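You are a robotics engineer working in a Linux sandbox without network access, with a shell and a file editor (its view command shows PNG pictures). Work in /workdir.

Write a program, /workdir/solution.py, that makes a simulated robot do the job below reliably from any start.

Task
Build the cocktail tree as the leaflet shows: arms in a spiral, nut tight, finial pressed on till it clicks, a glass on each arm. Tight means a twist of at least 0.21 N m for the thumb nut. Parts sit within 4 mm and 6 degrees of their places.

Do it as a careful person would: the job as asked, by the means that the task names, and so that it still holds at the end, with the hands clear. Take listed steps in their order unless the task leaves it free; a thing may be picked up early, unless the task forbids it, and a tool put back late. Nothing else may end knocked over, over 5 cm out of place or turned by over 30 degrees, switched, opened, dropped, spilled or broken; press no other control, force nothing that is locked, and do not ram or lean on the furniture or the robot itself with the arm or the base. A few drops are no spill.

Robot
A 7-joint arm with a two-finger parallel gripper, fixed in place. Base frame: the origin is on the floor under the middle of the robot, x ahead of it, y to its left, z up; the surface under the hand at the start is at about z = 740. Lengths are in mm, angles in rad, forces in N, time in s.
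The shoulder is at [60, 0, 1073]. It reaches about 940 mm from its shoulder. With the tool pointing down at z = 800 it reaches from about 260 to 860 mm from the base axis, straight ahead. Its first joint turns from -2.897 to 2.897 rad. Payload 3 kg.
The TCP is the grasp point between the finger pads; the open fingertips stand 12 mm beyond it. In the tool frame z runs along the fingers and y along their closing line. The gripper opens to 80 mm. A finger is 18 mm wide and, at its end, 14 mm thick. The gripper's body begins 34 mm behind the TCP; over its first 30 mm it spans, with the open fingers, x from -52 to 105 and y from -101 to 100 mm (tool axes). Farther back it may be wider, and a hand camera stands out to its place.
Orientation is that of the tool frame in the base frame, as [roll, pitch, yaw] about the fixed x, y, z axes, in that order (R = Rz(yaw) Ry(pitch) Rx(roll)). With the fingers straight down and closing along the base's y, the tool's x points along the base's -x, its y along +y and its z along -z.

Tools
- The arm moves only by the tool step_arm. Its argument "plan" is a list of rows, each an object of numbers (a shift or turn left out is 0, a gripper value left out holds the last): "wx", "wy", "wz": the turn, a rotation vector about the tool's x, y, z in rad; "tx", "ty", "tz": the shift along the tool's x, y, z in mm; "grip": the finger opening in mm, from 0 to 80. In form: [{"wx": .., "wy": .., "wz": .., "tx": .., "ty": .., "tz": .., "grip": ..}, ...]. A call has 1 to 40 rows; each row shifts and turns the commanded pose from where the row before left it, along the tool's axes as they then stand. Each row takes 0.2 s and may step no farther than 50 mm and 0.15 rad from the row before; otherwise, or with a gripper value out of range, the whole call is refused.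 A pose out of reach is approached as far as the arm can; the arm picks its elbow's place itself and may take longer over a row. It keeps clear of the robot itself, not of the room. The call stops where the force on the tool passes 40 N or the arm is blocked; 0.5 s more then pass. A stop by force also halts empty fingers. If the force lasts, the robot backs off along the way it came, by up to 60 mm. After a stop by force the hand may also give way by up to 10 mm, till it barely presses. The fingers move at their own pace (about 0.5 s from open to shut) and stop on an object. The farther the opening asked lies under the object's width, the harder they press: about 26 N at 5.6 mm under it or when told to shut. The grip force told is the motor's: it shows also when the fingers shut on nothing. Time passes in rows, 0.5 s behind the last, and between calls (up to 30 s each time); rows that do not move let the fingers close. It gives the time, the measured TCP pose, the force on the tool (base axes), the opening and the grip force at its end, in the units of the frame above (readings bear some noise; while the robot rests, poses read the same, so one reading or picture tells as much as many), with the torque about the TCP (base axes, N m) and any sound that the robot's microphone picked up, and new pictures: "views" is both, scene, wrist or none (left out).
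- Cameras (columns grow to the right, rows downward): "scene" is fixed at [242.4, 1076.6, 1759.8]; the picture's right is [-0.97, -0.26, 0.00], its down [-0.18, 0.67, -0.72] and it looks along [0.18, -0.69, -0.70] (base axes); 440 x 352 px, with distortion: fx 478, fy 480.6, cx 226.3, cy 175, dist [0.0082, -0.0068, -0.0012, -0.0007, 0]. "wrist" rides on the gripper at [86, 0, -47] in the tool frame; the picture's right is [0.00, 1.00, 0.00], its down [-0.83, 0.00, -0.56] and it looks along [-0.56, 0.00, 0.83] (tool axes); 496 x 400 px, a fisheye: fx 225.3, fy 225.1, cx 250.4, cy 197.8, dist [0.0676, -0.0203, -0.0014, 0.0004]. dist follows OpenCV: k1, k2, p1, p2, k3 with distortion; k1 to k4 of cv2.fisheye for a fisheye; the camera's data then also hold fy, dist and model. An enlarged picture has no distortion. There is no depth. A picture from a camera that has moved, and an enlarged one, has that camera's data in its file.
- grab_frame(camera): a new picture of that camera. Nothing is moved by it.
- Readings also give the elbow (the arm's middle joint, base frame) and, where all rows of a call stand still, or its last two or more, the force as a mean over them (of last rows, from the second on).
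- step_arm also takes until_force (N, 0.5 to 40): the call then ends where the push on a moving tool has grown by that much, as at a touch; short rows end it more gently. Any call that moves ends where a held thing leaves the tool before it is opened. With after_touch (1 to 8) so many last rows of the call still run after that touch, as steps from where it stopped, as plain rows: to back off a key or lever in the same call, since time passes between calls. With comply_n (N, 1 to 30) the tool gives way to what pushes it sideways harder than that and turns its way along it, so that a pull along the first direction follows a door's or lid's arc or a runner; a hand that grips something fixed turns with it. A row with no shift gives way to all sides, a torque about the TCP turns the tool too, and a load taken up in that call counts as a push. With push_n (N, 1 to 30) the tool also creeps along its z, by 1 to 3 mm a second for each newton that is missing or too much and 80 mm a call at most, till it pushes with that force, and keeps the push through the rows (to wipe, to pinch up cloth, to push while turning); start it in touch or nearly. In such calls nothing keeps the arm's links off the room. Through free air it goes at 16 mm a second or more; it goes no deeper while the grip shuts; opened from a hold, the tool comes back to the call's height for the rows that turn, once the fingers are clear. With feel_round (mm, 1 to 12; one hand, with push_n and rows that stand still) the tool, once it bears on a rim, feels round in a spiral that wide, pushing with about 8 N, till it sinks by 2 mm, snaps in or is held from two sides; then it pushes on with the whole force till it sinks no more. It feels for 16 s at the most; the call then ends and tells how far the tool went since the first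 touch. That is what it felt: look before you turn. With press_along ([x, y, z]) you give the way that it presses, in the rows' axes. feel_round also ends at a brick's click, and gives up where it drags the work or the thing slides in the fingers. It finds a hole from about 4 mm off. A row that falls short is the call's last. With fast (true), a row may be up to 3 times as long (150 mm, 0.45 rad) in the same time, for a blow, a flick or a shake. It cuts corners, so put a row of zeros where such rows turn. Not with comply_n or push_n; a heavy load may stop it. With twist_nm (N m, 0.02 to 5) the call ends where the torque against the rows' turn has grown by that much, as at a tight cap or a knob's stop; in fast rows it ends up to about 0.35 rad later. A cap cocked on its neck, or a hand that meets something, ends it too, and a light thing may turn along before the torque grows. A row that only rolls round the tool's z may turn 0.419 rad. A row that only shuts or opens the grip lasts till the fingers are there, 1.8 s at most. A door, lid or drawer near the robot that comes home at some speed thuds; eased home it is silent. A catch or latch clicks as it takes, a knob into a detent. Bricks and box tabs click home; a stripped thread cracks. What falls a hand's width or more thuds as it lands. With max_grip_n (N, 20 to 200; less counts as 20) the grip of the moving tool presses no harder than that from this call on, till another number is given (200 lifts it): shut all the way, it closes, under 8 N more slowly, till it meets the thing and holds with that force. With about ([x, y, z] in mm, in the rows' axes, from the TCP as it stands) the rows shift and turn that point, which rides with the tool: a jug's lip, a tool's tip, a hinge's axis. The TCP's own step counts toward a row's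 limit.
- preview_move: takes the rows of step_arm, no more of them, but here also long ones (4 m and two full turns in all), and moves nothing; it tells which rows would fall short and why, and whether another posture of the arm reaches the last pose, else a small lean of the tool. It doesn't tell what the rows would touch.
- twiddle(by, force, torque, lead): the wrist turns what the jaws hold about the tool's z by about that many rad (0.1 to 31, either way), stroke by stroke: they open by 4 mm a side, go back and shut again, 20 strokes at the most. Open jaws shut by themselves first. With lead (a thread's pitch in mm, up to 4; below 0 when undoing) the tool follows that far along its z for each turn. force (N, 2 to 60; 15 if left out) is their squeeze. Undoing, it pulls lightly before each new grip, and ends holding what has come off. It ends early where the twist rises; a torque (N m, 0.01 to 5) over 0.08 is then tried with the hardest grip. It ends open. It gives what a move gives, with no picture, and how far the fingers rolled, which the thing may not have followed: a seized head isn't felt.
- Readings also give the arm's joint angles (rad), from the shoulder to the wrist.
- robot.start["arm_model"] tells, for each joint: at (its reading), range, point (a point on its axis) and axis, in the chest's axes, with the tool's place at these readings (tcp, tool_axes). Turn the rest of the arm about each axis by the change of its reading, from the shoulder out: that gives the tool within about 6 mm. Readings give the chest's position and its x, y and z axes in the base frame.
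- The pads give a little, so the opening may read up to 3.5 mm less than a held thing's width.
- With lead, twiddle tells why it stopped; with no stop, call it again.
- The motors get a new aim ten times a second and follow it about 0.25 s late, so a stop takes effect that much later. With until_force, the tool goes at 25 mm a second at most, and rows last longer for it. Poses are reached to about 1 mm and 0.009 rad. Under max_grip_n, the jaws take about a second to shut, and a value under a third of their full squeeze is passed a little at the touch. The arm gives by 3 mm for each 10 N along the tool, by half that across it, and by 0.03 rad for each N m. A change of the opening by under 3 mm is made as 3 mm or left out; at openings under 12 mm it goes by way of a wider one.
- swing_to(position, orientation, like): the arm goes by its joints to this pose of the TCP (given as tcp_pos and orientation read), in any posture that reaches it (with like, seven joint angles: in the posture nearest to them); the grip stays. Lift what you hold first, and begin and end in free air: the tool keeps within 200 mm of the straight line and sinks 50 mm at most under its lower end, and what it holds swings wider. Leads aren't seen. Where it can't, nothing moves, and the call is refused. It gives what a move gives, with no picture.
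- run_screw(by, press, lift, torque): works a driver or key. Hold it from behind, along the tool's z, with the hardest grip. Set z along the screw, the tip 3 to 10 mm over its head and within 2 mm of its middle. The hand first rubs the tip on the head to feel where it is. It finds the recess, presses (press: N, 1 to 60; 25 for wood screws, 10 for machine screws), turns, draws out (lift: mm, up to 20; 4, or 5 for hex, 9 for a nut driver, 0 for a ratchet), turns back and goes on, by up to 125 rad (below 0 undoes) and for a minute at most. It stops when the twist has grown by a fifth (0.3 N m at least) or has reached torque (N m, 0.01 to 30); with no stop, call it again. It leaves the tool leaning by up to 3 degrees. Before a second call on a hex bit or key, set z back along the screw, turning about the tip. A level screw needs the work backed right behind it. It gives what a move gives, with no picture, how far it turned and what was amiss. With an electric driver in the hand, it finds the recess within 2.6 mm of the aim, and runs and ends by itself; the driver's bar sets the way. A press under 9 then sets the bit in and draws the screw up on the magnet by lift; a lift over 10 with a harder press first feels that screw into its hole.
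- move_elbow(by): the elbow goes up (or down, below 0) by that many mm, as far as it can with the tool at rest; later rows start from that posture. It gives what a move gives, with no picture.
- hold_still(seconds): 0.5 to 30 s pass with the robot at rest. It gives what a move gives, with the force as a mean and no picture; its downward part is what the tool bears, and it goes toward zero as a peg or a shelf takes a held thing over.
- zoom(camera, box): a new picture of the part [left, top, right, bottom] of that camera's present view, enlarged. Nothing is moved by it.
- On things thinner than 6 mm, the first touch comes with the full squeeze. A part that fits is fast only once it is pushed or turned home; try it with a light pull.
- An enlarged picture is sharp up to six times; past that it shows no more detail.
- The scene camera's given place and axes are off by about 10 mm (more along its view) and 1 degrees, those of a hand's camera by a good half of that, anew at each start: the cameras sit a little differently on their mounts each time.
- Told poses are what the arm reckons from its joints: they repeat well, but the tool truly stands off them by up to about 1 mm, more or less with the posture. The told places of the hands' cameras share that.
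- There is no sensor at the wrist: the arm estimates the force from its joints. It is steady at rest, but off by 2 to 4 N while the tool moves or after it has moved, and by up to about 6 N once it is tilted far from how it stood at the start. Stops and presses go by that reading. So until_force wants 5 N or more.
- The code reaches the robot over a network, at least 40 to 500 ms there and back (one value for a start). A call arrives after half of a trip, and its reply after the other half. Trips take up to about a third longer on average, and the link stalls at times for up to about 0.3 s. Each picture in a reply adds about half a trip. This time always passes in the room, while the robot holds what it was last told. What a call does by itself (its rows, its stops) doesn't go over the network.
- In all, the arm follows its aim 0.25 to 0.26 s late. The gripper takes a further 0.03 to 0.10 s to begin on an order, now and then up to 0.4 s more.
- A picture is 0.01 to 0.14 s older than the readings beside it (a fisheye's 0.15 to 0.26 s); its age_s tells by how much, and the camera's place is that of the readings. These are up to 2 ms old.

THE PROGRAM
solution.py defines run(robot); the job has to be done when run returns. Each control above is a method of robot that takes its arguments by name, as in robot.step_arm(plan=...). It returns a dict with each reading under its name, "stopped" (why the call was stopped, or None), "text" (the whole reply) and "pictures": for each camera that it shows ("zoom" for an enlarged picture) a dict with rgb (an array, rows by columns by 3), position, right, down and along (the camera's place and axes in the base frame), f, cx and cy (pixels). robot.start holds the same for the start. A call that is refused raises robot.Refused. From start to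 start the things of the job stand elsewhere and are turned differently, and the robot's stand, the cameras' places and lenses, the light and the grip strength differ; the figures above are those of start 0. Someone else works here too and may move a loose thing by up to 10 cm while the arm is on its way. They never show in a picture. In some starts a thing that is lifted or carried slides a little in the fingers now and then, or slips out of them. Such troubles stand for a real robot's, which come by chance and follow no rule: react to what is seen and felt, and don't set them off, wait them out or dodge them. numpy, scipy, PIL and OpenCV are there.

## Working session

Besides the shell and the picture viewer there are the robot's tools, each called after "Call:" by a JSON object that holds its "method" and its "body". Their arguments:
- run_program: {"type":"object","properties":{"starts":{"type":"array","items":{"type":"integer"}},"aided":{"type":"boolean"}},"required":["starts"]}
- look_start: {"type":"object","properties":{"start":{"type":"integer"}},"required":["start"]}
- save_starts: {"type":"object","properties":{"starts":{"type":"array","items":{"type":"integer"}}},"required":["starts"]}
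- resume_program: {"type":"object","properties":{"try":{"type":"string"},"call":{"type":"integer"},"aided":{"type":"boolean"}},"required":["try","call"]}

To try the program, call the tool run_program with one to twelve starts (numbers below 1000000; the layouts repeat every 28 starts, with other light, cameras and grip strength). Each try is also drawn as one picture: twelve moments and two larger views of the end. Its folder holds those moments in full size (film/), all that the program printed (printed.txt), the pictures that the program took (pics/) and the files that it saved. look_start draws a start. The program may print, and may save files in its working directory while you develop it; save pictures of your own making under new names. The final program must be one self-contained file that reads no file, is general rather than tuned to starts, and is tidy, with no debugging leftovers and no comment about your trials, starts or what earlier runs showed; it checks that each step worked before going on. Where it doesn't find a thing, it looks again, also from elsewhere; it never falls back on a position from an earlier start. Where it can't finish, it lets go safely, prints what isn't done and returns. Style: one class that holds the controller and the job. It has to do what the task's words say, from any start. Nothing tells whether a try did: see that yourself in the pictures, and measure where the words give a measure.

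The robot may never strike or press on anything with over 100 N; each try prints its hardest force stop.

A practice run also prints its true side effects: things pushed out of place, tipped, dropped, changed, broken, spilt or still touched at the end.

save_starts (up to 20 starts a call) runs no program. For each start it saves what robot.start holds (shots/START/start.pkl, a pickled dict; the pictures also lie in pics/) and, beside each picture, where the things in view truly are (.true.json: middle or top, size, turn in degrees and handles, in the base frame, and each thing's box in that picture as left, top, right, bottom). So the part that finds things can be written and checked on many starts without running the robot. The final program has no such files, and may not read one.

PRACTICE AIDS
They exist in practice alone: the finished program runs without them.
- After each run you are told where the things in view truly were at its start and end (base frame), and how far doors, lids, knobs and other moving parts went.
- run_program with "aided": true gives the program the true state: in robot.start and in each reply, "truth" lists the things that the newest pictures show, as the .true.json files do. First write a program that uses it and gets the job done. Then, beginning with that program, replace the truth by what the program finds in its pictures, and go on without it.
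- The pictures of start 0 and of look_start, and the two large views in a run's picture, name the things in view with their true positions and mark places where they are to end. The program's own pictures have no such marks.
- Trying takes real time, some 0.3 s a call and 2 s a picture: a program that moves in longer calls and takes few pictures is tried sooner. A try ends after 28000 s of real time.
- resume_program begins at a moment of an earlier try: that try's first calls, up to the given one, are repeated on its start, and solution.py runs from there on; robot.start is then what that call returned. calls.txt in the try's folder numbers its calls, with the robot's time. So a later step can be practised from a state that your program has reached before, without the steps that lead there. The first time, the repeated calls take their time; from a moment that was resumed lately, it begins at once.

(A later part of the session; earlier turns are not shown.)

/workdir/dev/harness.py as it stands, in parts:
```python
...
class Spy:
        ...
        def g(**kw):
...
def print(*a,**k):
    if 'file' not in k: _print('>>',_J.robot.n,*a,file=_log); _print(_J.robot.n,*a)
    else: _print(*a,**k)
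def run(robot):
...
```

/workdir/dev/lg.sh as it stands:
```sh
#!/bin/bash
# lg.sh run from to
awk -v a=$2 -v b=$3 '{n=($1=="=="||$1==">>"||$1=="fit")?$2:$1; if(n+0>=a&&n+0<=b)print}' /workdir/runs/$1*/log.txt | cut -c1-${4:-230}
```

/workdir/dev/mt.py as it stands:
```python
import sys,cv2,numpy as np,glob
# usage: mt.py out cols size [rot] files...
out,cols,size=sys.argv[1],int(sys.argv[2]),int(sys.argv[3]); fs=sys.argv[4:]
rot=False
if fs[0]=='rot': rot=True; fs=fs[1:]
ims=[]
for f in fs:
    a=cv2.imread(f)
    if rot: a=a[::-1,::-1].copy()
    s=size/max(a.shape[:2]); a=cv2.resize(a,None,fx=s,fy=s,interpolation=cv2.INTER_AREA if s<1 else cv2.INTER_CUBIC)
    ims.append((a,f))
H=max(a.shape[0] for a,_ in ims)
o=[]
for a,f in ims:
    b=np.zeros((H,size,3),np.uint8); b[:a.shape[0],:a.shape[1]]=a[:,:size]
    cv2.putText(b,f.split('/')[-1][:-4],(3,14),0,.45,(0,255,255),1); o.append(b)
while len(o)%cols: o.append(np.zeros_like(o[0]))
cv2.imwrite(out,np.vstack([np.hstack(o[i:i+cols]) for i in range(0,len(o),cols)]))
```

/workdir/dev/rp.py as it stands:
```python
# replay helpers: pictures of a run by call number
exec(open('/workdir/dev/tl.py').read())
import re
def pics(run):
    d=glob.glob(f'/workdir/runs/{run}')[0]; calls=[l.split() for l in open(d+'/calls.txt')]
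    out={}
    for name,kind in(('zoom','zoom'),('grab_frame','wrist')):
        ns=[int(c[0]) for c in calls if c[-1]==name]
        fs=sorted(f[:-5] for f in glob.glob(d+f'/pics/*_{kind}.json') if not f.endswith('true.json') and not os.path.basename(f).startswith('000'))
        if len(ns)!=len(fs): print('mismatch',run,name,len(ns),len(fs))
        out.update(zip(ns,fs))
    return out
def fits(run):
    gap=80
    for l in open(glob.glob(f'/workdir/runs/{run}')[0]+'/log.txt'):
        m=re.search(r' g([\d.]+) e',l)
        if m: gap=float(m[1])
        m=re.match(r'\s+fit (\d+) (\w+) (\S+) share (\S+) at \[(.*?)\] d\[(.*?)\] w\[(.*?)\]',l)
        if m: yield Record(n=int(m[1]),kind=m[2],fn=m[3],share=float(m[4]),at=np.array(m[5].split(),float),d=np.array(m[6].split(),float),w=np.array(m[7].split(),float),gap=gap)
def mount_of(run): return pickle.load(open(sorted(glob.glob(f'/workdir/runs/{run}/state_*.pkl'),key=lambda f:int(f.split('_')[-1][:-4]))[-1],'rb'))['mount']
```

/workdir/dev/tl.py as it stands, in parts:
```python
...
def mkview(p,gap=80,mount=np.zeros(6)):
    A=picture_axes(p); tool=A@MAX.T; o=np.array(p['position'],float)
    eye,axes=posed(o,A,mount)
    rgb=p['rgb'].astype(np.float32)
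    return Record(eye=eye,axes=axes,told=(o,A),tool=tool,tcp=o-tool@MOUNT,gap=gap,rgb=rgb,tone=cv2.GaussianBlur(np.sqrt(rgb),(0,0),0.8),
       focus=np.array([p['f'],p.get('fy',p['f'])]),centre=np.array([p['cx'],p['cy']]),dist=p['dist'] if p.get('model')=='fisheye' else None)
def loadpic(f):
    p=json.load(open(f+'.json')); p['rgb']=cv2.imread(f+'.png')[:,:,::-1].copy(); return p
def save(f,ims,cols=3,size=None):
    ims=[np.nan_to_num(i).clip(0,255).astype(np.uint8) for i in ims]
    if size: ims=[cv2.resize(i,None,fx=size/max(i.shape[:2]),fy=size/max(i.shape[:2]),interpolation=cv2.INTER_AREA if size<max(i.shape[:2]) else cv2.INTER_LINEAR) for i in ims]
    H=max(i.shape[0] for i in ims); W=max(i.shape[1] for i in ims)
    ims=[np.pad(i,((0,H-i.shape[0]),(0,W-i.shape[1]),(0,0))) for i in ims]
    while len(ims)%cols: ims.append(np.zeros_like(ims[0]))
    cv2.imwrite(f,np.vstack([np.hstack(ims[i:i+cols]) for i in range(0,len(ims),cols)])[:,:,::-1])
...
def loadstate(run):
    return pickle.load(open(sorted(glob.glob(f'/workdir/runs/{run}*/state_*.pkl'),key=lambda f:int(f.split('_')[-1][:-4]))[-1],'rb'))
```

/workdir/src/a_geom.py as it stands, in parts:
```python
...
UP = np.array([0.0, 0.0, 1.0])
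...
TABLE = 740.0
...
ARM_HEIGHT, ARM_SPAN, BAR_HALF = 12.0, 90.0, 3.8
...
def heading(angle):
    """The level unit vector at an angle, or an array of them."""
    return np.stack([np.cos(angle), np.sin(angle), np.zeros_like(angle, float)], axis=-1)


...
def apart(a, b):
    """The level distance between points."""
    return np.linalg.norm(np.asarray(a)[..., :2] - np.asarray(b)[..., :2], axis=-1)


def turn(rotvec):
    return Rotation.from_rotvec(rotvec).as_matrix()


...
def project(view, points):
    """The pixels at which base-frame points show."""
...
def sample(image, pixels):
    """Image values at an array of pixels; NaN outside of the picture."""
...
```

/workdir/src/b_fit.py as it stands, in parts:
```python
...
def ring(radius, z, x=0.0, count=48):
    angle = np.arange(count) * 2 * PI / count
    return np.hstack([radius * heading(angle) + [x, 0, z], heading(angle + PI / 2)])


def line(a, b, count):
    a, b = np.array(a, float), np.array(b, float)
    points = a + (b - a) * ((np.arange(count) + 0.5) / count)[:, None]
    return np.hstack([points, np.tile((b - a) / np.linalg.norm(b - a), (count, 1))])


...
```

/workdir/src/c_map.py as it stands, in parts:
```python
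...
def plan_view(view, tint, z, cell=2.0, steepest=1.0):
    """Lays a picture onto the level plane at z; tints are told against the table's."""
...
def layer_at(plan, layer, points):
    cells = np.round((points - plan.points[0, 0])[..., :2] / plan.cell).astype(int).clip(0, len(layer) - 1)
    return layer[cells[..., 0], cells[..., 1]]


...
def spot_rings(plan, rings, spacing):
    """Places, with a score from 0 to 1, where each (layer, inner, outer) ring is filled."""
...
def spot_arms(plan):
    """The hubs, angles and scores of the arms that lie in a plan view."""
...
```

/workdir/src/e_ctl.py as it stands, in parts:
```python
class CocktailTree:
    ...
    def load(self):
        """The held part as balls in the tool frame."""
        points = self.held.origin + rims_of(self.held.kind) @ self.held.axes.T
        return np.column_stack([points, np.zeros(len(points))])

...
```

```bash
cd /workdir && tail -n 70 runs/023_start17/log.txt | cut -c1-200
```

```text
220 t348 travel<reach_for<unblock p[518.8, 147.5, 914.0] F[-1.9, 0.5, 0.5] Mz-0.16 g68.2 e8 q[-0.6  0.6 -1.8]  
222 t350 travel<reach_for<unblock p[518.9, 146.7, 850.0] F[-1.7, 1.2, -0.4] Mz-0.23 g68.2 e39 q[-0.5  0.9 -2. ]  
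   fit 223 glass locate_part share 0.78 at [521.73 147.47 740.73] d[1.77 0.46 0.73] w[0. 0. 0.]
224 t352 descend<grab<shift p[520.8, 147.8, 830.1] F[-1.3, 2.5, 0.8] Mz-0.18 g68.2 e46 q[-0.5  1.  -2.1]  
225 t354 lower_to<descend<grab p[521.1, 148.2, 788.6] F[-1.6, 1.7, 1.0] Mz-0.1 g68.2 e60 q[-0.4  1.1 -2.2]  
226 t355 descend<grab<shift p[522.1, 147.6, 786.4] F[-0.3, 2.2, 0.8] Mz-0.12 g68.2 e60 q[-0.4  1.1 -2.2]  
227 t356 set_grip<grab<shift p[521.9, 147.7, 786.4] F[-0.5, 2.1, 0.9] Mz-0.12 g45.4 e60 q[-0.4  1.1 -2.2]  
228 t363 travel<put_down<shift p[534.4, 48.6, 829.2] F[1.2, 1.5, -0.3] Mz-0.11 g45.4 e256 q[-1.2  1.   1.1]  
229 t366 raise_elbow<travel<put_down p[534.0, 48.5, 829.2] F[0.4, 1.6, -2.0] Mz-0.04 g45.4 e37 q[-0.3 -0.5  2. ]  ['out of reach, approached as far as the arm can: row 1']
230 t368 lower_to<put_down<shift p[534.2, 49.4, 786.4] F[1.0, 1.7, 0.0] Mz-0.11 g45.2 e76 q[-0.5 -0.3  1.9] stopped in row 9: the force on the tool changed by as much as was asked; the commanded pose 
231 t370 set_grip<release<put_down p[534.2, 49.4, 786.4] F[0.9, 1.6, 0.1] Mz-0.11 g68.2 e76 q[-0.5 -0.3  1.9]  
232 t371 rise<put_down<shift p[533.7, 48.7, 856.2] F[0.3, 0.9, -0.7] Mz-0.03 g68.2 e54 q[-0.6 -0.3  1.9]  
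233 t376 travel<reach_for<take p[504.2, 204.7, 915.7] F[-0.4, 1.0, -1.1] Mz-0.1 g45.2 e2 q[-0.   0.5 -1.1]  
235 t378 travel<reach_for<take p[504.7, 203.9, 820.5] F[0.3, 2.8, -0.7] Mz-0.24 g45.2 e6 q[ 0.1  1.  -1.5]  
   fit 236 spacer locate_part share 0.96 at [507.22 206.11 740.29] d[ 1.78 -0.37  0.29] w[ 0. -0. -0.]
237 t380 descend<grab<take p[506.0, 204.2, 800.4] F[-1.3, 2.4, -0.8] Mz-0.16 g45.2 e1 q[ 0.2  1.  -1.6]  
238 t382 lower_to<descend<grab p[505.9, 204.2, 759.5] F[-0.9, 1.6, 0.5] Mz-0.14 g45.2 e-19 q[ 0.3  1.2 -1.7]  
239 t383 descend<grab<take p[506.6, 204.8, 755.6] F[-1.3, 1.0, 0.6] Mz-0.16 g45.2 e-22 q[ 0.3  1.2 -1.7]  
240 t384 set_grip<grab<take p[506.5, 204.7, 755.5] F[-1.3, 1.1, 0.6] Mz-0.16 g23.1 e-22 q[ 0.3  1.2 -1.7]  
241 t387 travel<bring_camera<over_stud p[539.7, 393.4, 983.4] F[-0.2, 2.2, -1.0] Mz-0.28 g23.1 e5 q[-0.1  0.  -0. ]  
   fit 242 stud over_stud share 0.94 at [476.85 341.7  740.01] d[-0.02 -0.66  0.01] w[0. 0. 0.]
243 t388 over_stud<fit_spacer<_p p[475.9, 341.0, 983.4] F[-0.3, 0.7, 0.0] Mz-0.17 g23.1 e-0 q[-0.1 -0.   0. ]  
   fit 244 spacer look_in_hand share 0.83 at [477.29 341.59 969.  ] d[ 0.26 -0.37  1.1 ] w[-0.3  0.4  0. ]
245 t390 settle<align<over_stud p[475.9, 341.1, 957.8] F[0.0, 1.6, 0.2] Mz-0.09 g23.1 e1 q[-0.1  0.  -0. ]  
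246 t393 lower_to<fit_spacer<_p p[476.1, 340.9, 909.9] F[0.8, 2.1, 0.6] Mz-0.11 g23.1 e3 q[-0.1  0.  -0. ]  
247 t394 set_grip<release<let_go p[476.1, 340.9, 909.9] F[0.9, 2.1, 0.6] Mz-0.11 g45.2 e3 q[-0.1  0.  -0. ]  
248 t395 rise<let_go<fit_spacer p[475.8, 341.2, 970.1] F[0.5, 1.7, -0.4] Mz-0.27 g45.2 e1 q[-0.1  0.  -0. ]  
   fit 249 spacer find_on_tree share 0.70 at [477.34 342.33 888.11] d[ 0.3  -0.74  2.11] w[ 0.  0. -0.]
== 249 do_step ('arm', 5) 42:46
250 t403 travel<reach_for<take p[436.7, 768.6, 914.7] F[-0.2, 2.3, -0.6] Mz-0.15 g0.0 e-58 q[ 0.4 -0.7 -2.8]  
>> 251 Setback: the hand has no room to take the arm.
252 t404 rise<recover<_p p[436.4, 768.4, 919.4] F[-2.3, 1.2, -1.7] Mz-0.32 g0.0 e-59 q[ 0.4 -0.7 -2.8]  
>> 253 Setback: the hand has no room to take the arm.
254 t406 rise<recover<_p p[436.3, 768.4, 920.5] F[-2.1, 1.8, -1.5] Mz-0.3 g0.0 e-58 q[ 0.4 -0.7 -2.8]  
>> 255 Setback: the hand has no room to take the arm.
256 t408 rise<recover<_p p[436.3, 768.4, 920.4] F[-2.2, 1.9, -1.5] Mz-0.31 g0.0 e-58 q[ 0.4 -0.7 -2.8]  
258 t414 travel<look_out<search p[376.9, 435.1, 1049.3] F[-0.2, 1.0, -1.5] Mz-0.09 g80.0 e9 q[ 0.  -0.3 -0.9]  
260 t421 travel<look_out<search p[506.1, 208.3, 1049.6] F[-1.8, 0.7, -0.8] Mz-0.18 g80.0 e-18 q[-0.4  0.3  1.3]  
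262 t428 travel<look_out<search p[299.1, 636.3, 1050.1] F[1.0, 0.9, -0.2] Mz-0.19 g80.0 e3 q[ 0.1 -0.3 -0.7]  
264 t435 travel<reach_for<take p[431.1, 767.7, 915.5] F[-0.4, 2.2, 0.6] Mz-0.25 g0.0 e-67 q[ 0.4 -0.8 -2.7]  
>> 265 Setback: the hand has no room to take the arm.
266 t437 rise<recover<_p p[430.9, 767.6, 920.3] F[-0.1, 1.4, -1.0] Mz-0.27 g0.0 e-67 q[ 0.5 -0.8 -2.7]  
268 t442 travel<look_out<search p[378.5, 435.0, 1049.9] F[-0.8, 1.8, -0.9] Mz-0.24 g80.0 e6 q[ 0.1 -0.3 -0.9]  
270 t449 travel<look_out<search p[508.7, 209.4, 1050.7] F[-0.7, -0.1, -0.6] Mz-0.21 g80.0 e-10 q[-0.2  0.3  1.2]  
272 t457 travel<look_out<search p[300.0, 636.7, 1049.2] F[-0.4, 1.5, -1.1] Mz-0.1 g80.0 e-8 q[ 0.3 -0.4 -0.7]  
274 t463 travel<reach_for<take p[437.8, 769.1, 913.5] F[-1.2, 1.2, -0.4] Mz-0.21 g0.0 e-76 q[ 0.6 -0.9 -2.7]  
>> 275 Setback: the hand has no room to take the arm.
276 t465 rise<recover<_p p[437.2, 769.2, 920.0] F[-1.6, 1.8, -0.7] Mz-0.39 g0.0 e-77 q[ 0.6 -0.9 -2.7]  
278 t470 travel<look_out<search p[376.3, 435.3, 1049.6] F[0.2, 1.3, -1.1] Mz-0.16 g80.0 e4 q[ 0.2 -0.3 -0.9]  
280 t477 travel<look_out<search p[505.9, 209.3, 1051.1] F[-0.4, 0.7, 0.8] Mz-0.18 g80.0 e-7 q[-0.1  0.3  1.2]  
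282 t485 travel<look_out<search p[299.0, 637.0, 1050.5] F[0.0, 0.4, -0.3] Mz-0.1 g80.0 e-18 q[ 0.4 -0.4 -0.7]  
284 t492 travel<reach_for<take p[436.6, 768.5, 916.3] F[0.4, 0.7, 0.2] Mz-0.19 g0.0 e-86 q[ 0.6 -0.9 -2.7]  
>> 285 Setback: the hand has no room to take the arm.
286 t493 rise<recover<_p p[436.1, 768.7, 919.0] F[-0.8, 2.0, -0.7] Mz-0.26 g0.0 e-86 q[ 0.6 -0.9 -2.7]  
288 t499 travel<look_out<search p[378.5, 435.1, 1048.5] F[-0.2, 2.0, 1.3] Mz-0.12 g79.8 e0 q[ 0.4 -0.3 -0.9]  
290 t506 travel<look_out<search p[508.6, 209.1, 1048.7] F[-0.9, 1.9, -0.9] Mz-0.11 g79.8 e-4 q[0.  0.3 1.2]  
292 t513 travel<look_out<search p[299.9, 637.6, 1048.7] F[1.5, 0.7, -0.4] Mz-0.11 g79.8 e-27 q[ 0.5 -0.5 -0.6]  
294 t520 travel<reach_for<take p[431.0, 767.8, 913.7] F[0.7, 1.4, 0.0] Mz-0.11 g0.0 e-90 q[ 0.7 -1.  -2.6]  
>> 295 Setback: the hand has no room to take the arm.
296 t522 rise<recover<_p p[430.6, 768.2, 919.4] F[0.2, 2.0, -0.6] Mz-0.28 g0.0 e-90 q[ 0.7 -1.  -2.6]  
298 t527 travel<look_out<search p[376.9, 435.1, 1049.9] F[-0.4, 1.6, -1.5] Mz-0.04 g80.0 e-2 q[ 0.5 -0.3 -0.9]  
300 t534 travel<look_out<search p[505.7, 208.6, 1050.1] F[-1.5, 1.3, 0.3] Mz-0.24 g80.0 e0 q[0.1 0.4 1.2]  
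302 t542 travel<look_out<search p[299.1, 636.6, 1050.1] F[0.5, 1.7, -0.3] Mz-0.12 g80.0 e-39 q[ 0.6 -0.5 -0.6]  
304 t548 travel<reach_for<take p[433.7, 768.0, 916.1] F[-0.3, 1.2, -0.4] Mz-0.08 g0.0 e-98 q[ 0.7 -1.1 -2.6]  
>> 305 Setback: the hand has no room to take the arm.
>> 305 Stopped, as the hand has no room to take the arm. Not done: arm 6, nut, finial, glass 1, glass 2, glass 3, glass 4, glass 5, glass 6.
== 305 recover () 44:36
306 t550 rise<recover<_p p[433.0, 768.2, 918.8] F[0.0, 1.4, -0.4] Mz-0.31 g0.0 e-97 q[ 0.7 -1.1 -2.6]  
== 307 withdraw () 44:37
308 t558 travel<withdraw<_p p[352.4, 241.0, 1059.3] F[0.3, 2.1, -0.1] Mz-0.06 g80.0 e82 q[ 0.5  0.3 -0.2]  
```

```bash
cd /workdir && sed -i 's#/workdir/runs/\$1\*/log.txt#/workdir/runs/$1/log.txt#' dev/lg.sh && cat dev/tl.py && cat > dev/t17.py <<'E'
exec(open('/workdir/dev/rp.py').read())
P=pics('023_start17')
print(P[251],P[263])
import subprocess
subprocess.run(['python3','dev/mt.py','v/t17.png','2','600',P[251]+'.png',P[263]+'.png'])
E
python3 dev/t17.py
```

```text
import sys,glob,json,pickle,os
for _f in ('a_geom','b_fit','c_map'): exec(open(f'/workdir/src/{_f}.py').read())
np.set_printoptions(suppress=True,precision=2,linewidth=200)
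MOUNT=np.array([85.8,0,-47.05]); MAX=np.array([[0,1,0],[-.82705,0,-.56213],[-.56213,0,.82705]]).T
def mkview(p,gap=80,mount=np.zeros(6)):
    A=picture_axes(p); tool=A@MAX.T; o=np.array(p['position'],float)
    eye,axes=posed(o,A,mount)
    rgb=p['rgb'].astype(np.float32)
    return Record(eye=eye,axes=axes,told=(o,A),tool=tool,tcp=o-tool@MOUNT,gap=gap,rgb=rgb,tone=cv2.GaussianBlur(np.sqrt(rgb),(0,0),0.8),
       focus=np.array([p['f'],p.get('fy',p['f'])]),centre=np.array([p['cx'],p['cy']]),dist=p['dist'] if p.get('model')=='fisheye' else None)
def loadpic(f):
    p=json.load(open(f+'.json')); p['rgb']=cv2.imread(f+'.png')[:,:,::-1].copy(); return p
def save(f,ims,cols=3,size=None):
    ims=[np.nan_to_num(i).clip(0,255).astype(np.uint8) for i in ims]
    if size: ims=[cv2.resize(i,None,fx=size/max(i.shape[:2]),fy=size/max(i.shape[:2]),interpolation=cv2.INTER_AREA if size<max(i.shape[:2]) else cv2.INTER_LINEAR) for i in ims]
    H=max(i.shape[0] for i in ims); W=max(i.shape[1] for i in ims)
    ims=[np.pad(i,((0,H-i.shape[0]),(0,W-i.shape[1]),(0,0))) for i in ims]
    while len(ims)%cols: ims.append(np.zeros_like(ims[0]))
    cv2.imwrite(f,np.vstack([np.hstack(ims[i:i+cols]) for i in range(0,len(ims),cols)])[:,:,::-1])
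def draw(view,items,text='',crop=False,size=400):
    im=view.rgb.astype(np.uint8).copy(); P=[]
    for outline,o,A in items:
        e=seen_edges(view,outline,o,A); P.append(project(view,o+e[:,:3]@A.T))
    P=np.vstack(P) if P else np.zeros((0,2))
    k=size/max(im.shape[:2]); off=np.zeros(2)
    if crop and len(P):
        lo,hi=P.min(0),P.max(0); h=(hi-lo).max()*.65+5; off=(lo+hi)/2-h; k=size/2/h
    im=cv2.warpAffine(im,np.array([[k,0,-off[0]*k],[0,k,-off[1]*k]]),(size,size),flags=cv2.INTER_CUBIC)
    for p in (P-off)*k: cv2.circle(im,(int(p[0]*16),int(p[1]*16)),14,(0,255,255),-1,cv2.LINE_AA,4)
    cv2.putText(im,text,(3,14),0,.45,(255,255,0),1); return im
def loaddata(d):
    D=pickle.load(open(d+'/data.pkl','rb'))
    for k,v in list(D.items()):
            v=Record(**v); v.rgb=v.rgb.astype(np.float32); v.tone=cv2.GaussianBlur(np.sqrt(v.rgb),(0,0),0.8); D[k]=v
    return D
def rect(v,O,u,w,half,n=500,grid=5):
    O,u,w=map(lambda a:np.array(a,float),(O,u,w))
    g=(np.arange(n)-(n-1)/2)*2*half/n
    U,W=np.meshgrid(g,-g); im=np.nan_to_num(sample(v.rgb,project(v,O+U[...,None]*u+W[...,None]*w))).astype(np.uint8)
    ov=im.copy()
    for t in np.arange(-int(half/grid)*grid,half,grid):
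        k=int(round((n-1)/2+t*n/2/half)); col=(255,0,0) if t==0 else (0,255,255)
        cv2.line(ov,(k,0),(k,n),col,1); cv2.line(ov,(0,k),(n,k),col,1)
    return cv2.addWeighted(im,.8,ov,.2,0)
def side(v,O,half,n=500,grid=5):
    d=np.array(O)-v.eye; u=np.array([d[1],-d[0],0]); return rect(v,O,u/np.linalg.norm(u),UP,half,n,grid)
def top(v,O,half,n=500,grid=5): return rect(v,O,[1,0,0],[0,1,0],half,n,grid)
def truth(s):
    T={}
    for f in glob.glob(f'/workdir/shots/{s}/pics/*.true.json'):
        for t in json.load(open(f))['things']: T[tuple(t['centre'])]=t
    return list(T.values())
def fitdims(names,items,reaches=(2,1.5,1,.7,.5,.5,.4,.4),show=True):
    """items: (views, outline, origin, axes, spread6). Gauss-Newton on poses and global dimensions."""
    G=globals(); x=np.array([G[n] for n in names],float); P=[np.zeros(6) for _ in items]; nd=len(names); N=nd+6*len(items)
    def setd(x):
        for n,v in zip(names,x): G[n]=float(v)
    for reach in reaches:
        J=[];r=[];w=[]
        for k,(vs,ol,o,A,sp) in enumerate(items):
            for v in vs:
                setd(x); oo,AA=posed(o,A,P[k]); eye=(v.eye-oo)@AA; e=ol(eye); keep=~behind_hand(v,oo+e[:,:3]@AA.T,0.); 
                sc=pixels_per_mm(v,oo); px,nm=edge_pixels(v,e,oo,AA); off,st=nearest_contrast(v,px,nm,max(reach*sc,2))
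                j=np.zeros((len(e),N))
                for i in range(nd):
                    y=x.copy(); y[i]+=1e-4; setd(y); e2=ol(eye)
                    if len(e2)==len(e): j[:,i]=np.sum((project(v,oo+e2[:,:3]@AA.T)-px)*nm,1)/1e-4
                setd(x)
                for i in range(6):
                    o2,A2=posed(o,A,P[k]+1e-5*np.eye(6)[i]); j[:,nd+6*k+i]=np.sum((project(v,o2+e[:,:3]@A2.T)-px)*nm,1)/1e-5
                J.append(j/sc); r.append(off/sc); w.append(keep*st**2/(st**2+.09))
        J,r,w=map(np.concatenate,(J,r,w)); sp=np.r_[np.full(nd,5.),np.concatenate([np.maximum(i[4],1e-5) for i in items])]
        cur=np.r_[np.zeros(nd),np.concatenate(P)]; d=np.zeros(N); s=max(reach/3,.1)
        for wd in (3,2,1,1):
            W=w/(1+((r-J@d)/(wd*s))**2)/(3*s)**2; H=J.T@(J*W[:,None])+np.diag(sp**-2.); d=np.linalg.solve(H,J.T@(W*r)-cur/sp**2)
        x=x+d[:nd]; P=[p+d[nd+6*k:nd+6*k+6] for k,p in enumerate(P)]
    setd(x)
    if show: print({n:f'{v:.2f}±{e:.2f}' for n,v,e in zip(names,x,np.sqrt(np.diag(np.linalg.inv(H))))})
    return [posed(i[2],i[3],p) for i,p in zip(items,P)]
def loadfit(f):
    v,o,A,rg,a,k=pickle.load(open(f,'rb')); v=Record(**v); v.rgb=cv2.imdecode(v.rgb,1).astype(np.float32); v.tone=cv2.GaussianBlur(np.sqrt(v.rgb),(0,0),0.8); return v,o,A
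def loadstate(run):
    return pickle.load(open(sorted(glob.glob(f'/workdir/runs/{run}*/state_*.pkl'),key=lambda f:int(f.split('_')[-1][:-4]))[-1],'rb'))
/workdir/runs/023_start17/pics/288_wrist /workdir/runs/023_start17/pics/301_wrist
```

View /workdir/v/t17.png

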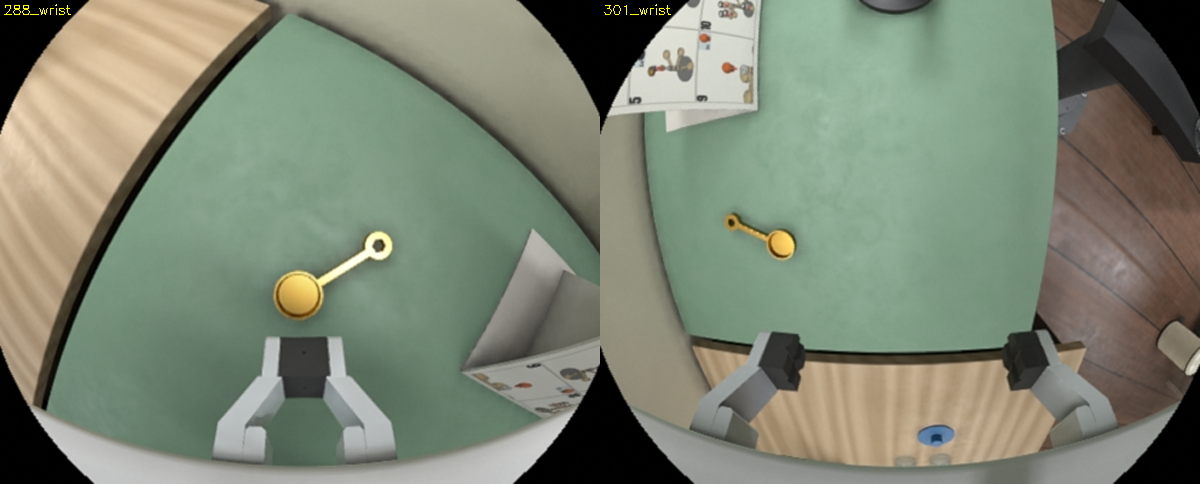

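```bash
cd /workdir && cat > dev/t17.py <<'E'
exec(open('/workdir/dev/rp.py').read())
P=pics('023_start17'); S=loadstate('023_start17')
v=mkview(loadpic(P[251]),0,S['mount'])
low=plan_view(v,S['tint'],TABLE+8)
print([(np.round(a),round(b,2),round(np.degrees(c))) for a,b,c in spot_arms(low)])
brass = low.seen & (low.red > 0.12) & ((low.red - low.blue > 0.2) | (low.light > 0.2))
im=np.stack([brass*255,low.seen*100,low.green*200],-1)
print(spot_rings(low,[(brass,0,19),(low.seen&~brass,34,40)],40))
save('v/t17.png',[im,sample(v.rgb,project(v,low.points))],2,500)
E
python3 dev/t17.py
```

```text
[(array([428., 777., 740.]), np.float64(0.35), 2), (array([622., 646., 740.]), np.float64(0.22), 20), (array([582., 632., 740.]), np.float64(0.05), 20), (array([679., 969., 740.]), np.float64(0.14), 302), (array([524., 781., 740.]), np.float64(0.35), 184), (array([ 647., 1028.,  740.]), np.float64(0.14), 300), (array([568., 599., 740.]), np.float64(0.04), 310), (array([665., 990., 740.]), np.float64(0.02), 114), (array([ 468., 1040.,  740.]), np.float64(0.0), 34), (array([-10., 820., 740.]), np.float64(0.0), 0), (array([ 54., 856., 740.]), np.float64(0.0), 0), (array([ 82., 872., 740.]), np.float64(0.0), 0), (array([112., 890., 740.]), np.float64(0.0), 0), (array([172., 924., 740.]), np.float64(0.0), 0), (array([246., 966., 740.]), np.float64(0.0), 0), (array([ 306., 1002.,  740.]), np.float64(0.0), 0), (array([ 354., 1028.,  740.]), np.float64(0.0), 0), (array([ 400., 1056.,  740.]), np.float64(0.0), 0)]
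[(array([518.32, 780.43, 740.  ]), np.float64(0.5904166666666666)), (array([706.32, 676.43, 740.  ]), np.float64(0.4793055555555556)), (array([666.32, 662.43, 740.  ]), np.float64(0.39472222222222225)), (array([726.32, 892.43, 740.  ]), np.float64(0.36)), (array([434.32, 774.43, 740.  ]), np.float64(0.35833333333333334)), (array([692.32, 950.43, 740.  ]), np.float64(0.3333333333333333)), (array([626.32, 530.43, 740.  ]), np.float64(0.27708333333333335)), (array([ 628.32, 1072.43,  740.  ]), np.float64(0.041666666666666664)), (array([ 542.32, 1090.43,  740.  ]), np.float64(0.008055555555555555)), (array([ 80.32, 820.43, 740.  ]), np.float64(0.0)), (array([144.32, 856.43, 740.  ]), np.float64(0.0)), (array([172.32, 872.43, 740.  ]), np.float64(0.0)), (array([202.32, 890.43, 740.  ]), np.float64(0.0)), (array([262.32, 924.43, 740.  ]), np.float64(0.0)), (array([336.32, 966.43, 740.  ]), np.float64(0.0)), (array([ 396.32, 1002.43,  740.  ]), np.float64(0.0)), (array([ 444.32, 1028.43,  740.  ]), np.float64(0.0)), (array([ 490.32, 1056.43,  740.  ]), np.float64(0.0))]
```

View /workdir/v/t17.png

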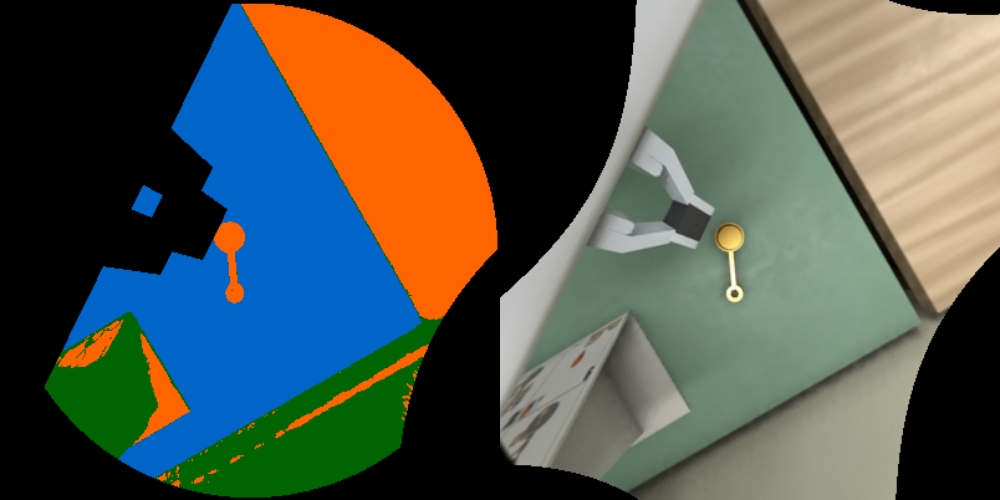

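```bash
cd /workdir && ls runs/023_start17 | head -20; ls runs/023_start17/pics | head -8; ls runs/023_start17/pics | grep -c true; ls runs | wc -l; nproc; ls dev
```

```text
calls.txt
film
film.png
fits
log.txt
pics
printed.txt
solution.py
state_0.pkl
state_1.pkl
state_11.pkl
state_113.pkl
state_13.pkl
state_137.pkl
state_154.pkl
state_178.pkl
state_195.pkl
state_219.pkl
state_249.pkl
state_25.pkl
000_scene.json
000_scene.png
000_wrist.json
000_wrist.png
003_zoom.json
003_zoom.png
006_zoom.json
006_zoom.png
0
55
2
base.py
c1.py
c2.py
c3.py
cal.pkl
collect.py
ed.py
exp.py
fk.py
harness.py
lg.sh
meas.py
mk.py
mt.py
off.py
rp.py
rs.py
src_021
t17.py
tl.py
```

```bash
cd /workdir && cat >> dev/rp.py <<'E'
def gaps_of(run):
    out={}
    for l in open(f'/workdir/runs/{run}/log.txt'):
        m=re.match(r'(\d+) t.* g([\d.]+) e',l)
        if m: out[int(m[1])]=float(m[2])
    return out
def wides(run):
    P=pics(run); G=gaps_of(run); S=pickle.load(open(sorted(glob.glob(f'/workdir/runs/{run}/state_*.pkl'),key=lambda f:int(f.split('_')[-1][:-4]))[-1],'rb'))
    for n,f in sorted(P.items()):
        if f.endswith('wrist') and n>12:
            yield n,f,mkview(loadpic(f),G[max(k for k in G if k<n)],S['mount']),S
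E
cat > dev/t18.py <<'E'
exec(open('/workdir/dev/rp.py').read())
def spot_arms2(plan):
    brass = plan.seen & (plan.red > 0.12) & ((plan.red - plan.blue > 0.2) | (plan.light > 0.2))
    other = np.where(plan.seen, ~brass, 0.7)
    angles = np.radians(np.arange(0, 360, 2.0))
    shapes = [(brass, line((30, 0, 0), (72, 0, 0), 12)), (brass, ring(10.5, 0, count=12)),
              (other, np.vstack([line((22, y, 0), (56, y, 0), 8) for y in (-17, 17)])),
              (other, ring(23, 0, count=12)[2:-1])]
    found = []
    for cup, score in spot_rings(plan, [(brass, 0, 19), (brass, 15, 19), (other, 34, 40)], 40):
        for layer, shape in shapes:
            points = cup + (shape[:, :3] - [ARM_SPAN, 0, 0]) @ turn(-angles[:, None] * UP)
            score = score * layer_at(plan, layer, points).mean(1)
        score = ndimage.gaussian_filter1d(score, 1.0, mode="wrap")
        angle = angles[score.argmax()]
        found.append((cup - ARM_SPAN * heading(angle), score.max(), angle))
    return found
rows=[]
for run in sys.argv[1:]:
    T=[(f.n,f.at,f.share) for f in fits(run) if f.kind=='arm' and f.fn=='locate_part' and f.share>.7]
    for n,f,v,S in wides(run):
        low=plan_view(v,S['tint'],TABLE+8)
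        A=[a for a in spot_arms(low) if a[1]>.15]; B=[a for a in spot_arms2(low) if a[1]>.15]
        for a in A+[b for b in B if not any(apart(b[0],a[0])<12 for a in A)]:
            sa=max([x[1] for x in A if apart(x[0],a[0])<12],default=0); sb=max([x[1] for x in B if apart(x[0],a[0])<12],default=0)
            true=any(apart(t[1],a[0])<14 for t in T)
            rows.append((run,n,f,a[0],sa,sb,true,apart(a[0],S['foot'])))
pickle.dump(rows,open('/tmp/rows_%s.pkl'%sys.argv[1],'wb'))
E
(python3 dev/t18.py 023_start0 023_start1 023_start2 023_start4 023_start5 023_start10 &  python3 dev/t18.py 023_start13 023_start14 023_start15 023_start16 023_start17 023_start18; wait)
python3 - <<'E'
import pickle,glob,numpy as np
R=sum([pickle.load(open(f,'rb')) for f in glob.glob('/tmp/rows_023*.pkl')],[])
t=np.array([[r[4],r[5]] for r in R if r[6]]); print(len(t),(t>.35).mean(0),np.percentile(t,[5,25,50],axis=0))
for r in R:
    if not r[6] and max(r[4],r[5])>.3 and r[7]>60: print(r[0][4:],r[1],np.round(r[3][:2]),'%.2f %.2f'%(r[4],r[5]))
E
```

```text
354 [0.9180791  0.96892655] [[0.22843149 0.47205017]
 [0.80235984 0.79465533]
 [0.84244837 0.83865951]]
start0 15 [476. 277.] 0.41 0.00
start0 15 [356.  57.] 0.40 0.00
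start0 19 [687. 382.] 0.43 0.00
start0 19 [473. 274.] 0.42 0.00
start0 23 [497. 447.] 0.36 0.00
start0 23 [685. 379.] 0.40 0.00
start0 23 [473. 276.] 0.41 0.00
start0 23 [787. 265.] 0.36 0.00
start0 27 [782. 276.] 0.31 0.00
start0 27 [358.  54.] 0.36 0.00
start0 27 [489. 445.] 0.40 0.00
start0 29 [353.  66.] 0.31 0.00
start0 37 [357.  58.] 0.46 0.00
start0 85 [684. 375.] 0.32 0.19
start0 85 [475. 276.] 0.46 0.00
start0 129 [689. 384.] 0.34 0.00
start0 129 [785. 268.] 0.40 0.00
start0 182 [503. 443.] 0.35 0.00
start0 182 [689. 384.] 0.40 0.00
start0 236 [494. 448.] 0.48 0.00
start0 293 [686. 135.] 0.39 0.00
start0 306 [585. 232.] 0.47 0.00
start1 15 [412. 660.] 0.32 0.00
start1 15 [ 77. 645.] 0.32 0.00
start1 15 [266. 390.] 0.39 0.00
start1 15 [385. 511.] 0.36 0.00
start1 19 [238. 850.] 0.33 0.00
start1 19 [268. 389.] 0.40 0.00
start1 19 [424. 663.] 0.35 0.00
start1 19 [ 77. 642.] 0.39 0.00
start1 19 [292. 663.] 0.41 0.00
start1 19 [385. 506.] 0.36 0.00
start1 29 [269. 389.] 0.37 0.00
start1 81 [382. 506.] 0.47 0.00
start1 81 [291. 665.] 0.31 0.00
start1 122 [413. 659.] 0.38 0.00
start1 122 [294. 663.] 0.45 0.00
start1 162 [ 80. 641.] 0.46 0.00
start1 207 [422. 661.] 0.42 0.00
start1 216 [301. 576.] 0.39 0.00
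start1 218 [300. 581.] 0.46 0.00
start1 270 [246. 686.] 0.40 0.00
start1 272 [248. 688.] 0.43 0.00
start2 15 [569. 464.] 0.36 0.21
start2 15 [586. 273.] 0.36 0.00
start2 15 [501. 355.] 0.39 0.00
start2 15 [422. 181.] 0.37 0.00
start2 19 [571. 471.] 0.42 0.00
start2 19 [673. 599.] 0.32 0.00
start2 19 [501. 354.] 0.43 0.00
start2 19 [704. 377.] 0.36 0.00
start2 19 [583. 270.] 0.39 0.00
start2 19 [421. 176.] 0.34 0.00
start2 29 [580. 266.] 0.39 0.00
start2 72 [504. 350.] 0.33 0.00
start2 72 [425. 180.] 0.37 0.00
start2 115 [500. 356.] 0.36 0.00
start2 158 [697. 374.] 0.45 0.00
start2 198 [569. 470.] 0.46 0.00
start2 243 [669. 596.] 0.36 0.00
start2 254 [573. 458.] 0.45 0.00
start4 15 [123. 748.] 0.34 0.00
start4 15 [331. 646.] 0.32 0.00
start4 15 [268. 433.] 0.42 0.00
start4 15 [197. 578.] 0.39 0.00
start4 19 [124. 745.] 0.37 0.00
start4 19 [418. 575.] 0.38 0.00
start4 19 [269. 429.] 0.39 0.00
start4 19 [335. 793.] 0.34 0.00
start4 19 [194. 577.] 0.42 0.00
start4 19 [328. 649.] 0.39 0.00
start4 23 [192. 576.] 0.43 0.00
start4 23 [340. 785.] 0.32 0.00
start4 23 [122. 745.] 0.36 0.00
start4 23 [426. 569.] 0.42 0.00
start4 23 [269. 431.] 0.42 0.00
start4 23 [322. 651.] 0.35 0.00
start4 27 [330. 793.] 0.33 0.00
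start4 27 [329. 647.] 0.35 0.00
start4 27 [128. 741.] 0.36 0.00
start4 27 [270. 427.] 0.33 0.00
start4 27 [195. 577.] 0.38 0.00
start4 29 [327. 646.] 0.40 0.00
start4 29 [420. 573.] 0.44 0.00
start4 71 [266. 433.] 0.45 0.00
start4 71 [199. 572.] 0.38 0.00
start4 115 [323. 649.] 0.46 0.00
start4 170 [193. 577.] 0.46 0.00
start4 215 [127. 740.] 0.43 0.00
start4 267 [252. 669.] 0.43 0.00
start4 269 [251. 669.] 0.42 0.00
start5 15 [194. 659.] 0.41 0.00
start5 15 [ 34. 792.] 0.31 0.00
start5 15 [275. 432.] 0.38 0.00
start5 19 [ 31. 789.] 0.41 0.00
start5 19 [197. 654.] 0.40 0.00
start5 19 [275. 429.] 0.39 0.00
start5 19 [348. 761.] 0.35 0.00
start5 19 [462. 606.] 0.31 0.00
start5 41 [274. 435.] 0.39 0.00
start5 85 [456. 605.] 0.50 0.00
start5 85 [351. 753.] 0.37 0.16
start5 127 [192. 655.] 0.41 0.00
start5 167 [232. 826.] 0.39 0.00
start5 176 [231. 822.] 0.34 0.16
start5 176 [297. 645.] 0.42 0.00
start5 178 [231. 842.] 0.37 0.00
start5 178 [294. 649.] 0.43 0.00
start5 219 [229. 841.] 0.31 0.00
start5 228 [ 29. 784.] 0.33 0.00
start5 228 [254. 662.] 0.39 0.00
start5 233 [254. 665.] 0.49 0.00
start5 290 [ 93. 678.] 0.47 0.00
start5 292 [ 94. 678.] 0.44 0.00
start10 15 [377. 766.] 0.85 0.85
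start10 15 [145. 628.] 0.42 0.00
start10 15 [398. 674.] 0.33 0.00
start10 15 [148. 536.] 0.41 0.00
start10 15 [192. 377.] 0.43 0.00
start10 19 [170. 728.] 0.85 0.84
start10 19 [379. 765.] 0.85 0.84
start10 19 [ 23. 768.] 0.41 0.00
start10 19 [391. 670.] 0.39 0.00
start10 19 [145. 628.] 0.44 0.00
start10 19 [226. 804.] 0.39 0.00
start10 19 [192. 377.] 0.38 0.00
start10 19 [149. 535.] 0.41 0.00
start10 23 [149. 529.] 0.38 0.18
start10 23 [190. 380.] 0.46 0.00
start10 46 [146. 529.] 0.33 0.18
start10 63 [151. 532.] 0.47 0.00
start10 63 [159. 718.] 0.15 0.38
start10 110 [ 33. 760.] 0.37 0.23
start10 110 [145. 630.] 0.46 0.00
start10 150 [168. 726.] 0.83 0.81
start10 150 [219. 806.] 0.31 0.00
start10 150 [ 29. 763.] 0.47 0.00
start10 208 [378. 760.] 0.88 0.88
start10 208 [398. 672.] 0.41 0.00
start10 212 [302. 625.] 0.39 0.00
start10 214 [304. 622.] 0.37 0.00
start10 223 [171. 724.] 0.81 0.78
start10 223 [316. 624.] 0.47 0.00
start10 223 [225. 803.] 0.36 0.00
start10 225 [169. 728.] 0.80 0.78
start10 225 [313. 628.] 0.40 0.00
start10 225 [220. 807.] 0.31 0.00
start10 277 [198. 676.] 0.38 0.00
start10 279 [195. 678.] 0.44 0.00
start13 15 [424. 339.] 0.38 0.00
start13 15 [552. 239.] 0.40 0.00
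start13 17 [  77. -138.] 0.32 0.30
start13 19 [643. 198.] 0.48 0.00
start13 19 [595. 509.] 0.39 0.00
start13 19 [418. 343.] 0.40 0.00
start13 19 [548. 238.] 0.39 0.00
start13 35 [546. 239.] 0.38 0.00
start13 35 [643. 199.] 0.41 0.00
start13 120 [427. 335.] 0.35 0.00
start13 120 [546. 238.] 0.40 0.00
start13 165 [419. 341.] 0.46 0.00
start13 210 [652. 435.] 0.46 0.00
start13 214 [652. 434.] 0.50 0.00
start13 217 [589. 515.] 0.45 0.00
start13 281 [652. 435.] 0.49 0.00
start14 15 [610. 394.] 0.31 0.00
start14 15 [693. 182.] 0.34 0.00
start14 15 [647. 116.] 0.37 0.00
start14 15 [598. 289.] 0.36 0.00
start14 15 [533. 191.] 0.33 0.00
start14 17 [638. 107.] 0.36 0.00
start14 19 [821. 284.] 0.86 0.85
start14 19 [649. 112.] 0.34 0.00
start14 19 [860. 370.] 0.34 0.00
start14 19 [603. 390.] 0.39 0.00
start14 19 [694. 175.] 0.43 0.00
start14 19 [532. 187.] 0.43 0.00
start14 19 [598. 286.] 0.39 0.00
start14 23 [824. 285.] 0.83 0.83
start14 23 [850. 376.] 0.34 0.00
start14 23 [694. 179.] 0.42 0.00
start14 23 [605. 394.] 0.35 0.00
start14 23 [597. 288.] 0.40 0.00
start14 23 [646. 116.] 0.36 0.00
start14 23 [533. 188.] 0.37 0.00
start14 27 [822. 286.] 0.83 0.82
start14 27 [864. 370.] 0.37 0.00
start14 27 [691. 182.] 0.39 0.00
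start14 27 [597. 389.] 0.39 0.00
start14 27 [599. 286.] 0.39 0.00
start14 27 [534. 191.] 0.36 0.00
start14 45 [642. 109.] 0.44 0.00
start14 88 [533. 187.] 0.32 0.00
start14 128 [696. 179.] 0.43 0.00
start14 171 [596. 288.] 0.51 0.00
start14 171 [602. 393.] 0.36 0.00
start14 214 [604. 390.] 0.43 0.00
start14 269 [694. 310.] 0.44 0.00
start14 274 [695. 311.] 0.46 0.00
start15 15 [ 83. 731.] 0.32 0.00
start15 15 [418. 519.] 0.48 0.00
start15 15 [346. 601.] 0.34 0.00
start15 15 [261. 516.] 0.41 0.00
start15 15 [312. 304.] 0.40 0.00
start15 19 [ 88. 735.] 0.34 0.00
start15 19 [262. 513.] 0.41 0.00
start15 19 [348. 607.] 0.40 0.00
start15 19 [419. 517.] 0.38 0.00
start15 19 [297. 712.] 0.39 0.00
start15 23 [ 93. 737.] 0.32 0.00
start15 23 [265. 511.] 0.43 0.00
start15 23 [348. 608.] 0.39 0.00
start15 23 [418. 520.] 0.38 0.00
start15 33 [417. 525.] 0.35 0.00
start15 33 [260. 519.] 0.38 0.00
start15 33 [312. 306.] 0.43 0.00
start15 78 [343. 613.] 0.36 0.00
start15 78 [414. 520.] 0.46 0.00
start15 78 [297. 710.] 0.33 0.00
start15 120 [262. 513.] 0.44 0.00
start15 129 [203. 583.] 0.40 0.00
start15 131 [212. 585.] 0.30 0.00
start15 131 [347. 610.] 0.33 0.00
start15 171 [299. 710.] 0.43 0.00
start15 216 [203. 583.] 0.41 0.00
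start15 260 [ 90. 734.] 0.42 0.00
start16 15 [159. 630.] 0.40 0.00
start16 15 [337. 785.] 0.31 0.00
start16 15 [287. 596.] 0.35 0.00
start16 15 [243. 362.] 0.45 0.00
start16 15 [247. 485.] 0.39 0.00
start16 19 [168. 770.] 0.39 0.00
start16 19 [340. 786.] 0.37 0.00
start16 19 [240. 358.] 0.38 0.00
start16 19 [246. 484.] 0.38 0.00
start16 19 [156. 635.] 0.40 0.00
start16 23 [246. 479.] 0.38 0.16
start16 23 [241. 364.] 0.43 0.00
start16 63 [156. 629.] 0.37 0.17
start16 63 [244. 483.] 0.43 0.00
start16 103 [345. 794.] 0.37 0.00
start16 103 [286. 595.] 0.45 0.00
start16 148 [152. 635.] 0.51 0.00
start16 148 [166. 768.] 0.37 0.00
start16 189 [342. 788.] 0.39 0.00
start16 198 [166. 776.] 0.39 0.00
start16 198 [256. 641.] 0.39 0.00
start16 202 [259. 642.] 0.44 0.00
start16 256 [168. 775.] 0.38 0.00
start16 267 [140. 679.] 0.44 0.00
start16 269 [140. 678.] 0.41 0.00
start17 15 [120. 690.] 0.31 0.00
start17 15 [441. 648.] 0.35 0.00
start17 15 [237. 511.] 0.41 0.00
start17 15 [353. 505.] 0.35 0.00
start17 15 [341. 350.] 0.38 0.00
start17 17 [339. 351.] 0.34 0.00
start17 19 [528. 781.] 0.86 0.86
start17 19 [434. 772.] 0.36 0.00
start17 19 [237. 511.] 0.45 0.00
start17 19 [443. 639.] 0.37 0.00
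start17 19 [122. 686.] 0.38 0.00
start17 19 [357. 508.] 0.40 0.00
start17 19 [340. 348.] 0.38 0.00
start17 23 [528. 781.] 0.84 0.80
start17 23 [444. 636.] 0.39 0.00
start17 23 [432. 778.] 0.37 0.00
start17 23 [120. 684.] 0.35 0.00
start17 23 [237. 508.] 0.43 0.00
start17 23 [355. 503.] 0.37 0.00
start17 27 [343. 351.] 0.31 0.00
start17 71 [358. 506.] 0.45 0.00
start17 71 [443. 642.] 0.37 0.00
start17 115 [120. 687.] 0.32 0.00
start17 115 [236. 509.] 0.45 0.00
start17 156 [439. 641.] 0.44 0.00
start17 197 [125. 681.] 0.42 0.00
start17 251 [428. 777.] 0.35 0.00
start17 251 [524. 781.] 0.35 0.71
start17 253 [429. 777.] 0.35 0.00
start17 253 [525. 780.] 0.36 0.71
start17 255 [430. 777.] 0.36 0.00
start17 255 [524. 781.] 0.37 0.72
start17 257 [431. 777.] 0.36 0.00
start17 257 [524. 781.] 0.39 0.72
start17 263 [524. 781.] 0.84 0.83
start17 263 [435. 767.] 0.33 0.00
start17 265 [429. 777.] 0.38 0.00
start17 265 [523. 781.] 0.41 0.72
start17 267 [430. 775.] 0.35 0.00
start17 267 [524. 780.] 0.42 0.72
start17 273 [530. 782.] 0.82 0.82
start17 273 [435. 770.] 0.33 0.00
start17 275 [429. 780.] 0.35 0.00
start17 275 [525. 780.] 0.35 0.71
start17 277 [429. 778.] 0.37 0.00
start17 277 [525. 781.] 0.38 0.69
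start17 283 [529. 784.] 0.85 0.84
start17 283 [434. 767.] 0.38 0.00
start17 285 [428. 777.] 0.36 0.00
start17 285 [522. 780.] 0.34 0.70
start17 287 [429. 776.] 0.37 0.00
start17 287 [525. 780.] 0.36 0.70
start17 293 [523. 780.] 0.83 0.83
start17 293 [433. 779.] 0.35 0.00
start17 295 [430. 775.] 0.38 0.00
start17 295 [523. 781.] 0.41 0.73
start17 297 [430. 776.] 0.39 0.00
start17 297 [622. 645.] 0.28 0.32
start17 297 [526. 783.] 0.44 0.73
start17 303 [527. 781.] 0.86 0.86
start17 303 [434. 767.] 0.39 0.00
start17 305 [429. 778.] 0.38 0.00
start17 305 [525. 781.] 0.41 0.71
start17 307 [430. 775.] 0.40 0.00
start17 307 [524. 781.] 0.41 0.73
start18 15 [601. 394.] 0.35 0.17
start18 15 [550. 214.] 0.40 0.00
start18 15 [579. 300.] 0.38 0.00
start18 15 [665. 119.] 0.42 0.00
start18 15 [432. 140.] 0.41 0.00
start18 17 [431. 142.] 0.39 0.00
start18 19 [599. 384.] 0.42 0.00
start18 19 [550. 216.] 0.39 0.00
start18 19 [427. 134.] 0.39 0.00
start18 19 [577. 296.] 0.45 0.00
start18 19 [664. 118.] 0.40 0.00
start18 19 [849. 212.] 0.31 0.00
start18 29 [434. 136.] 0.45 0.00
start18 29 [552. 221.] 0.37 0.00
start18 38 [548. 211.] 0.31 0.00
start18 38 [475. 176.] 0.38 0.00
start18 40 [654. 119.] 0.36 0.20
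start18 40 [474. 176.] 0.43 0.00
start18 40 [552. 219.] 0.32 0.00
start18 86 [550. 208.] 0.36 0.00
start18 86 [853. 219.] 0.37 0.00
start18 86 [662. 122.] 0.43 0.00
start18 86 [550. 213.] 0.36 0.00
start18 127 [599. 379.] 0.39 0.16
start18 127 [577. 297.] 0.41 0.00
start18 127 [551. 221.] 0.43 0.00
start18 166 [599. 386.] 0.43 0.00
start18 166 [577. 295.] 0.42 0.00
start18 211 [598. 387.] 0.46 0.00
start18 262 [686. 248.] 0.40 0.00
start18 264 [684. 250.] 0.43 0.00
```

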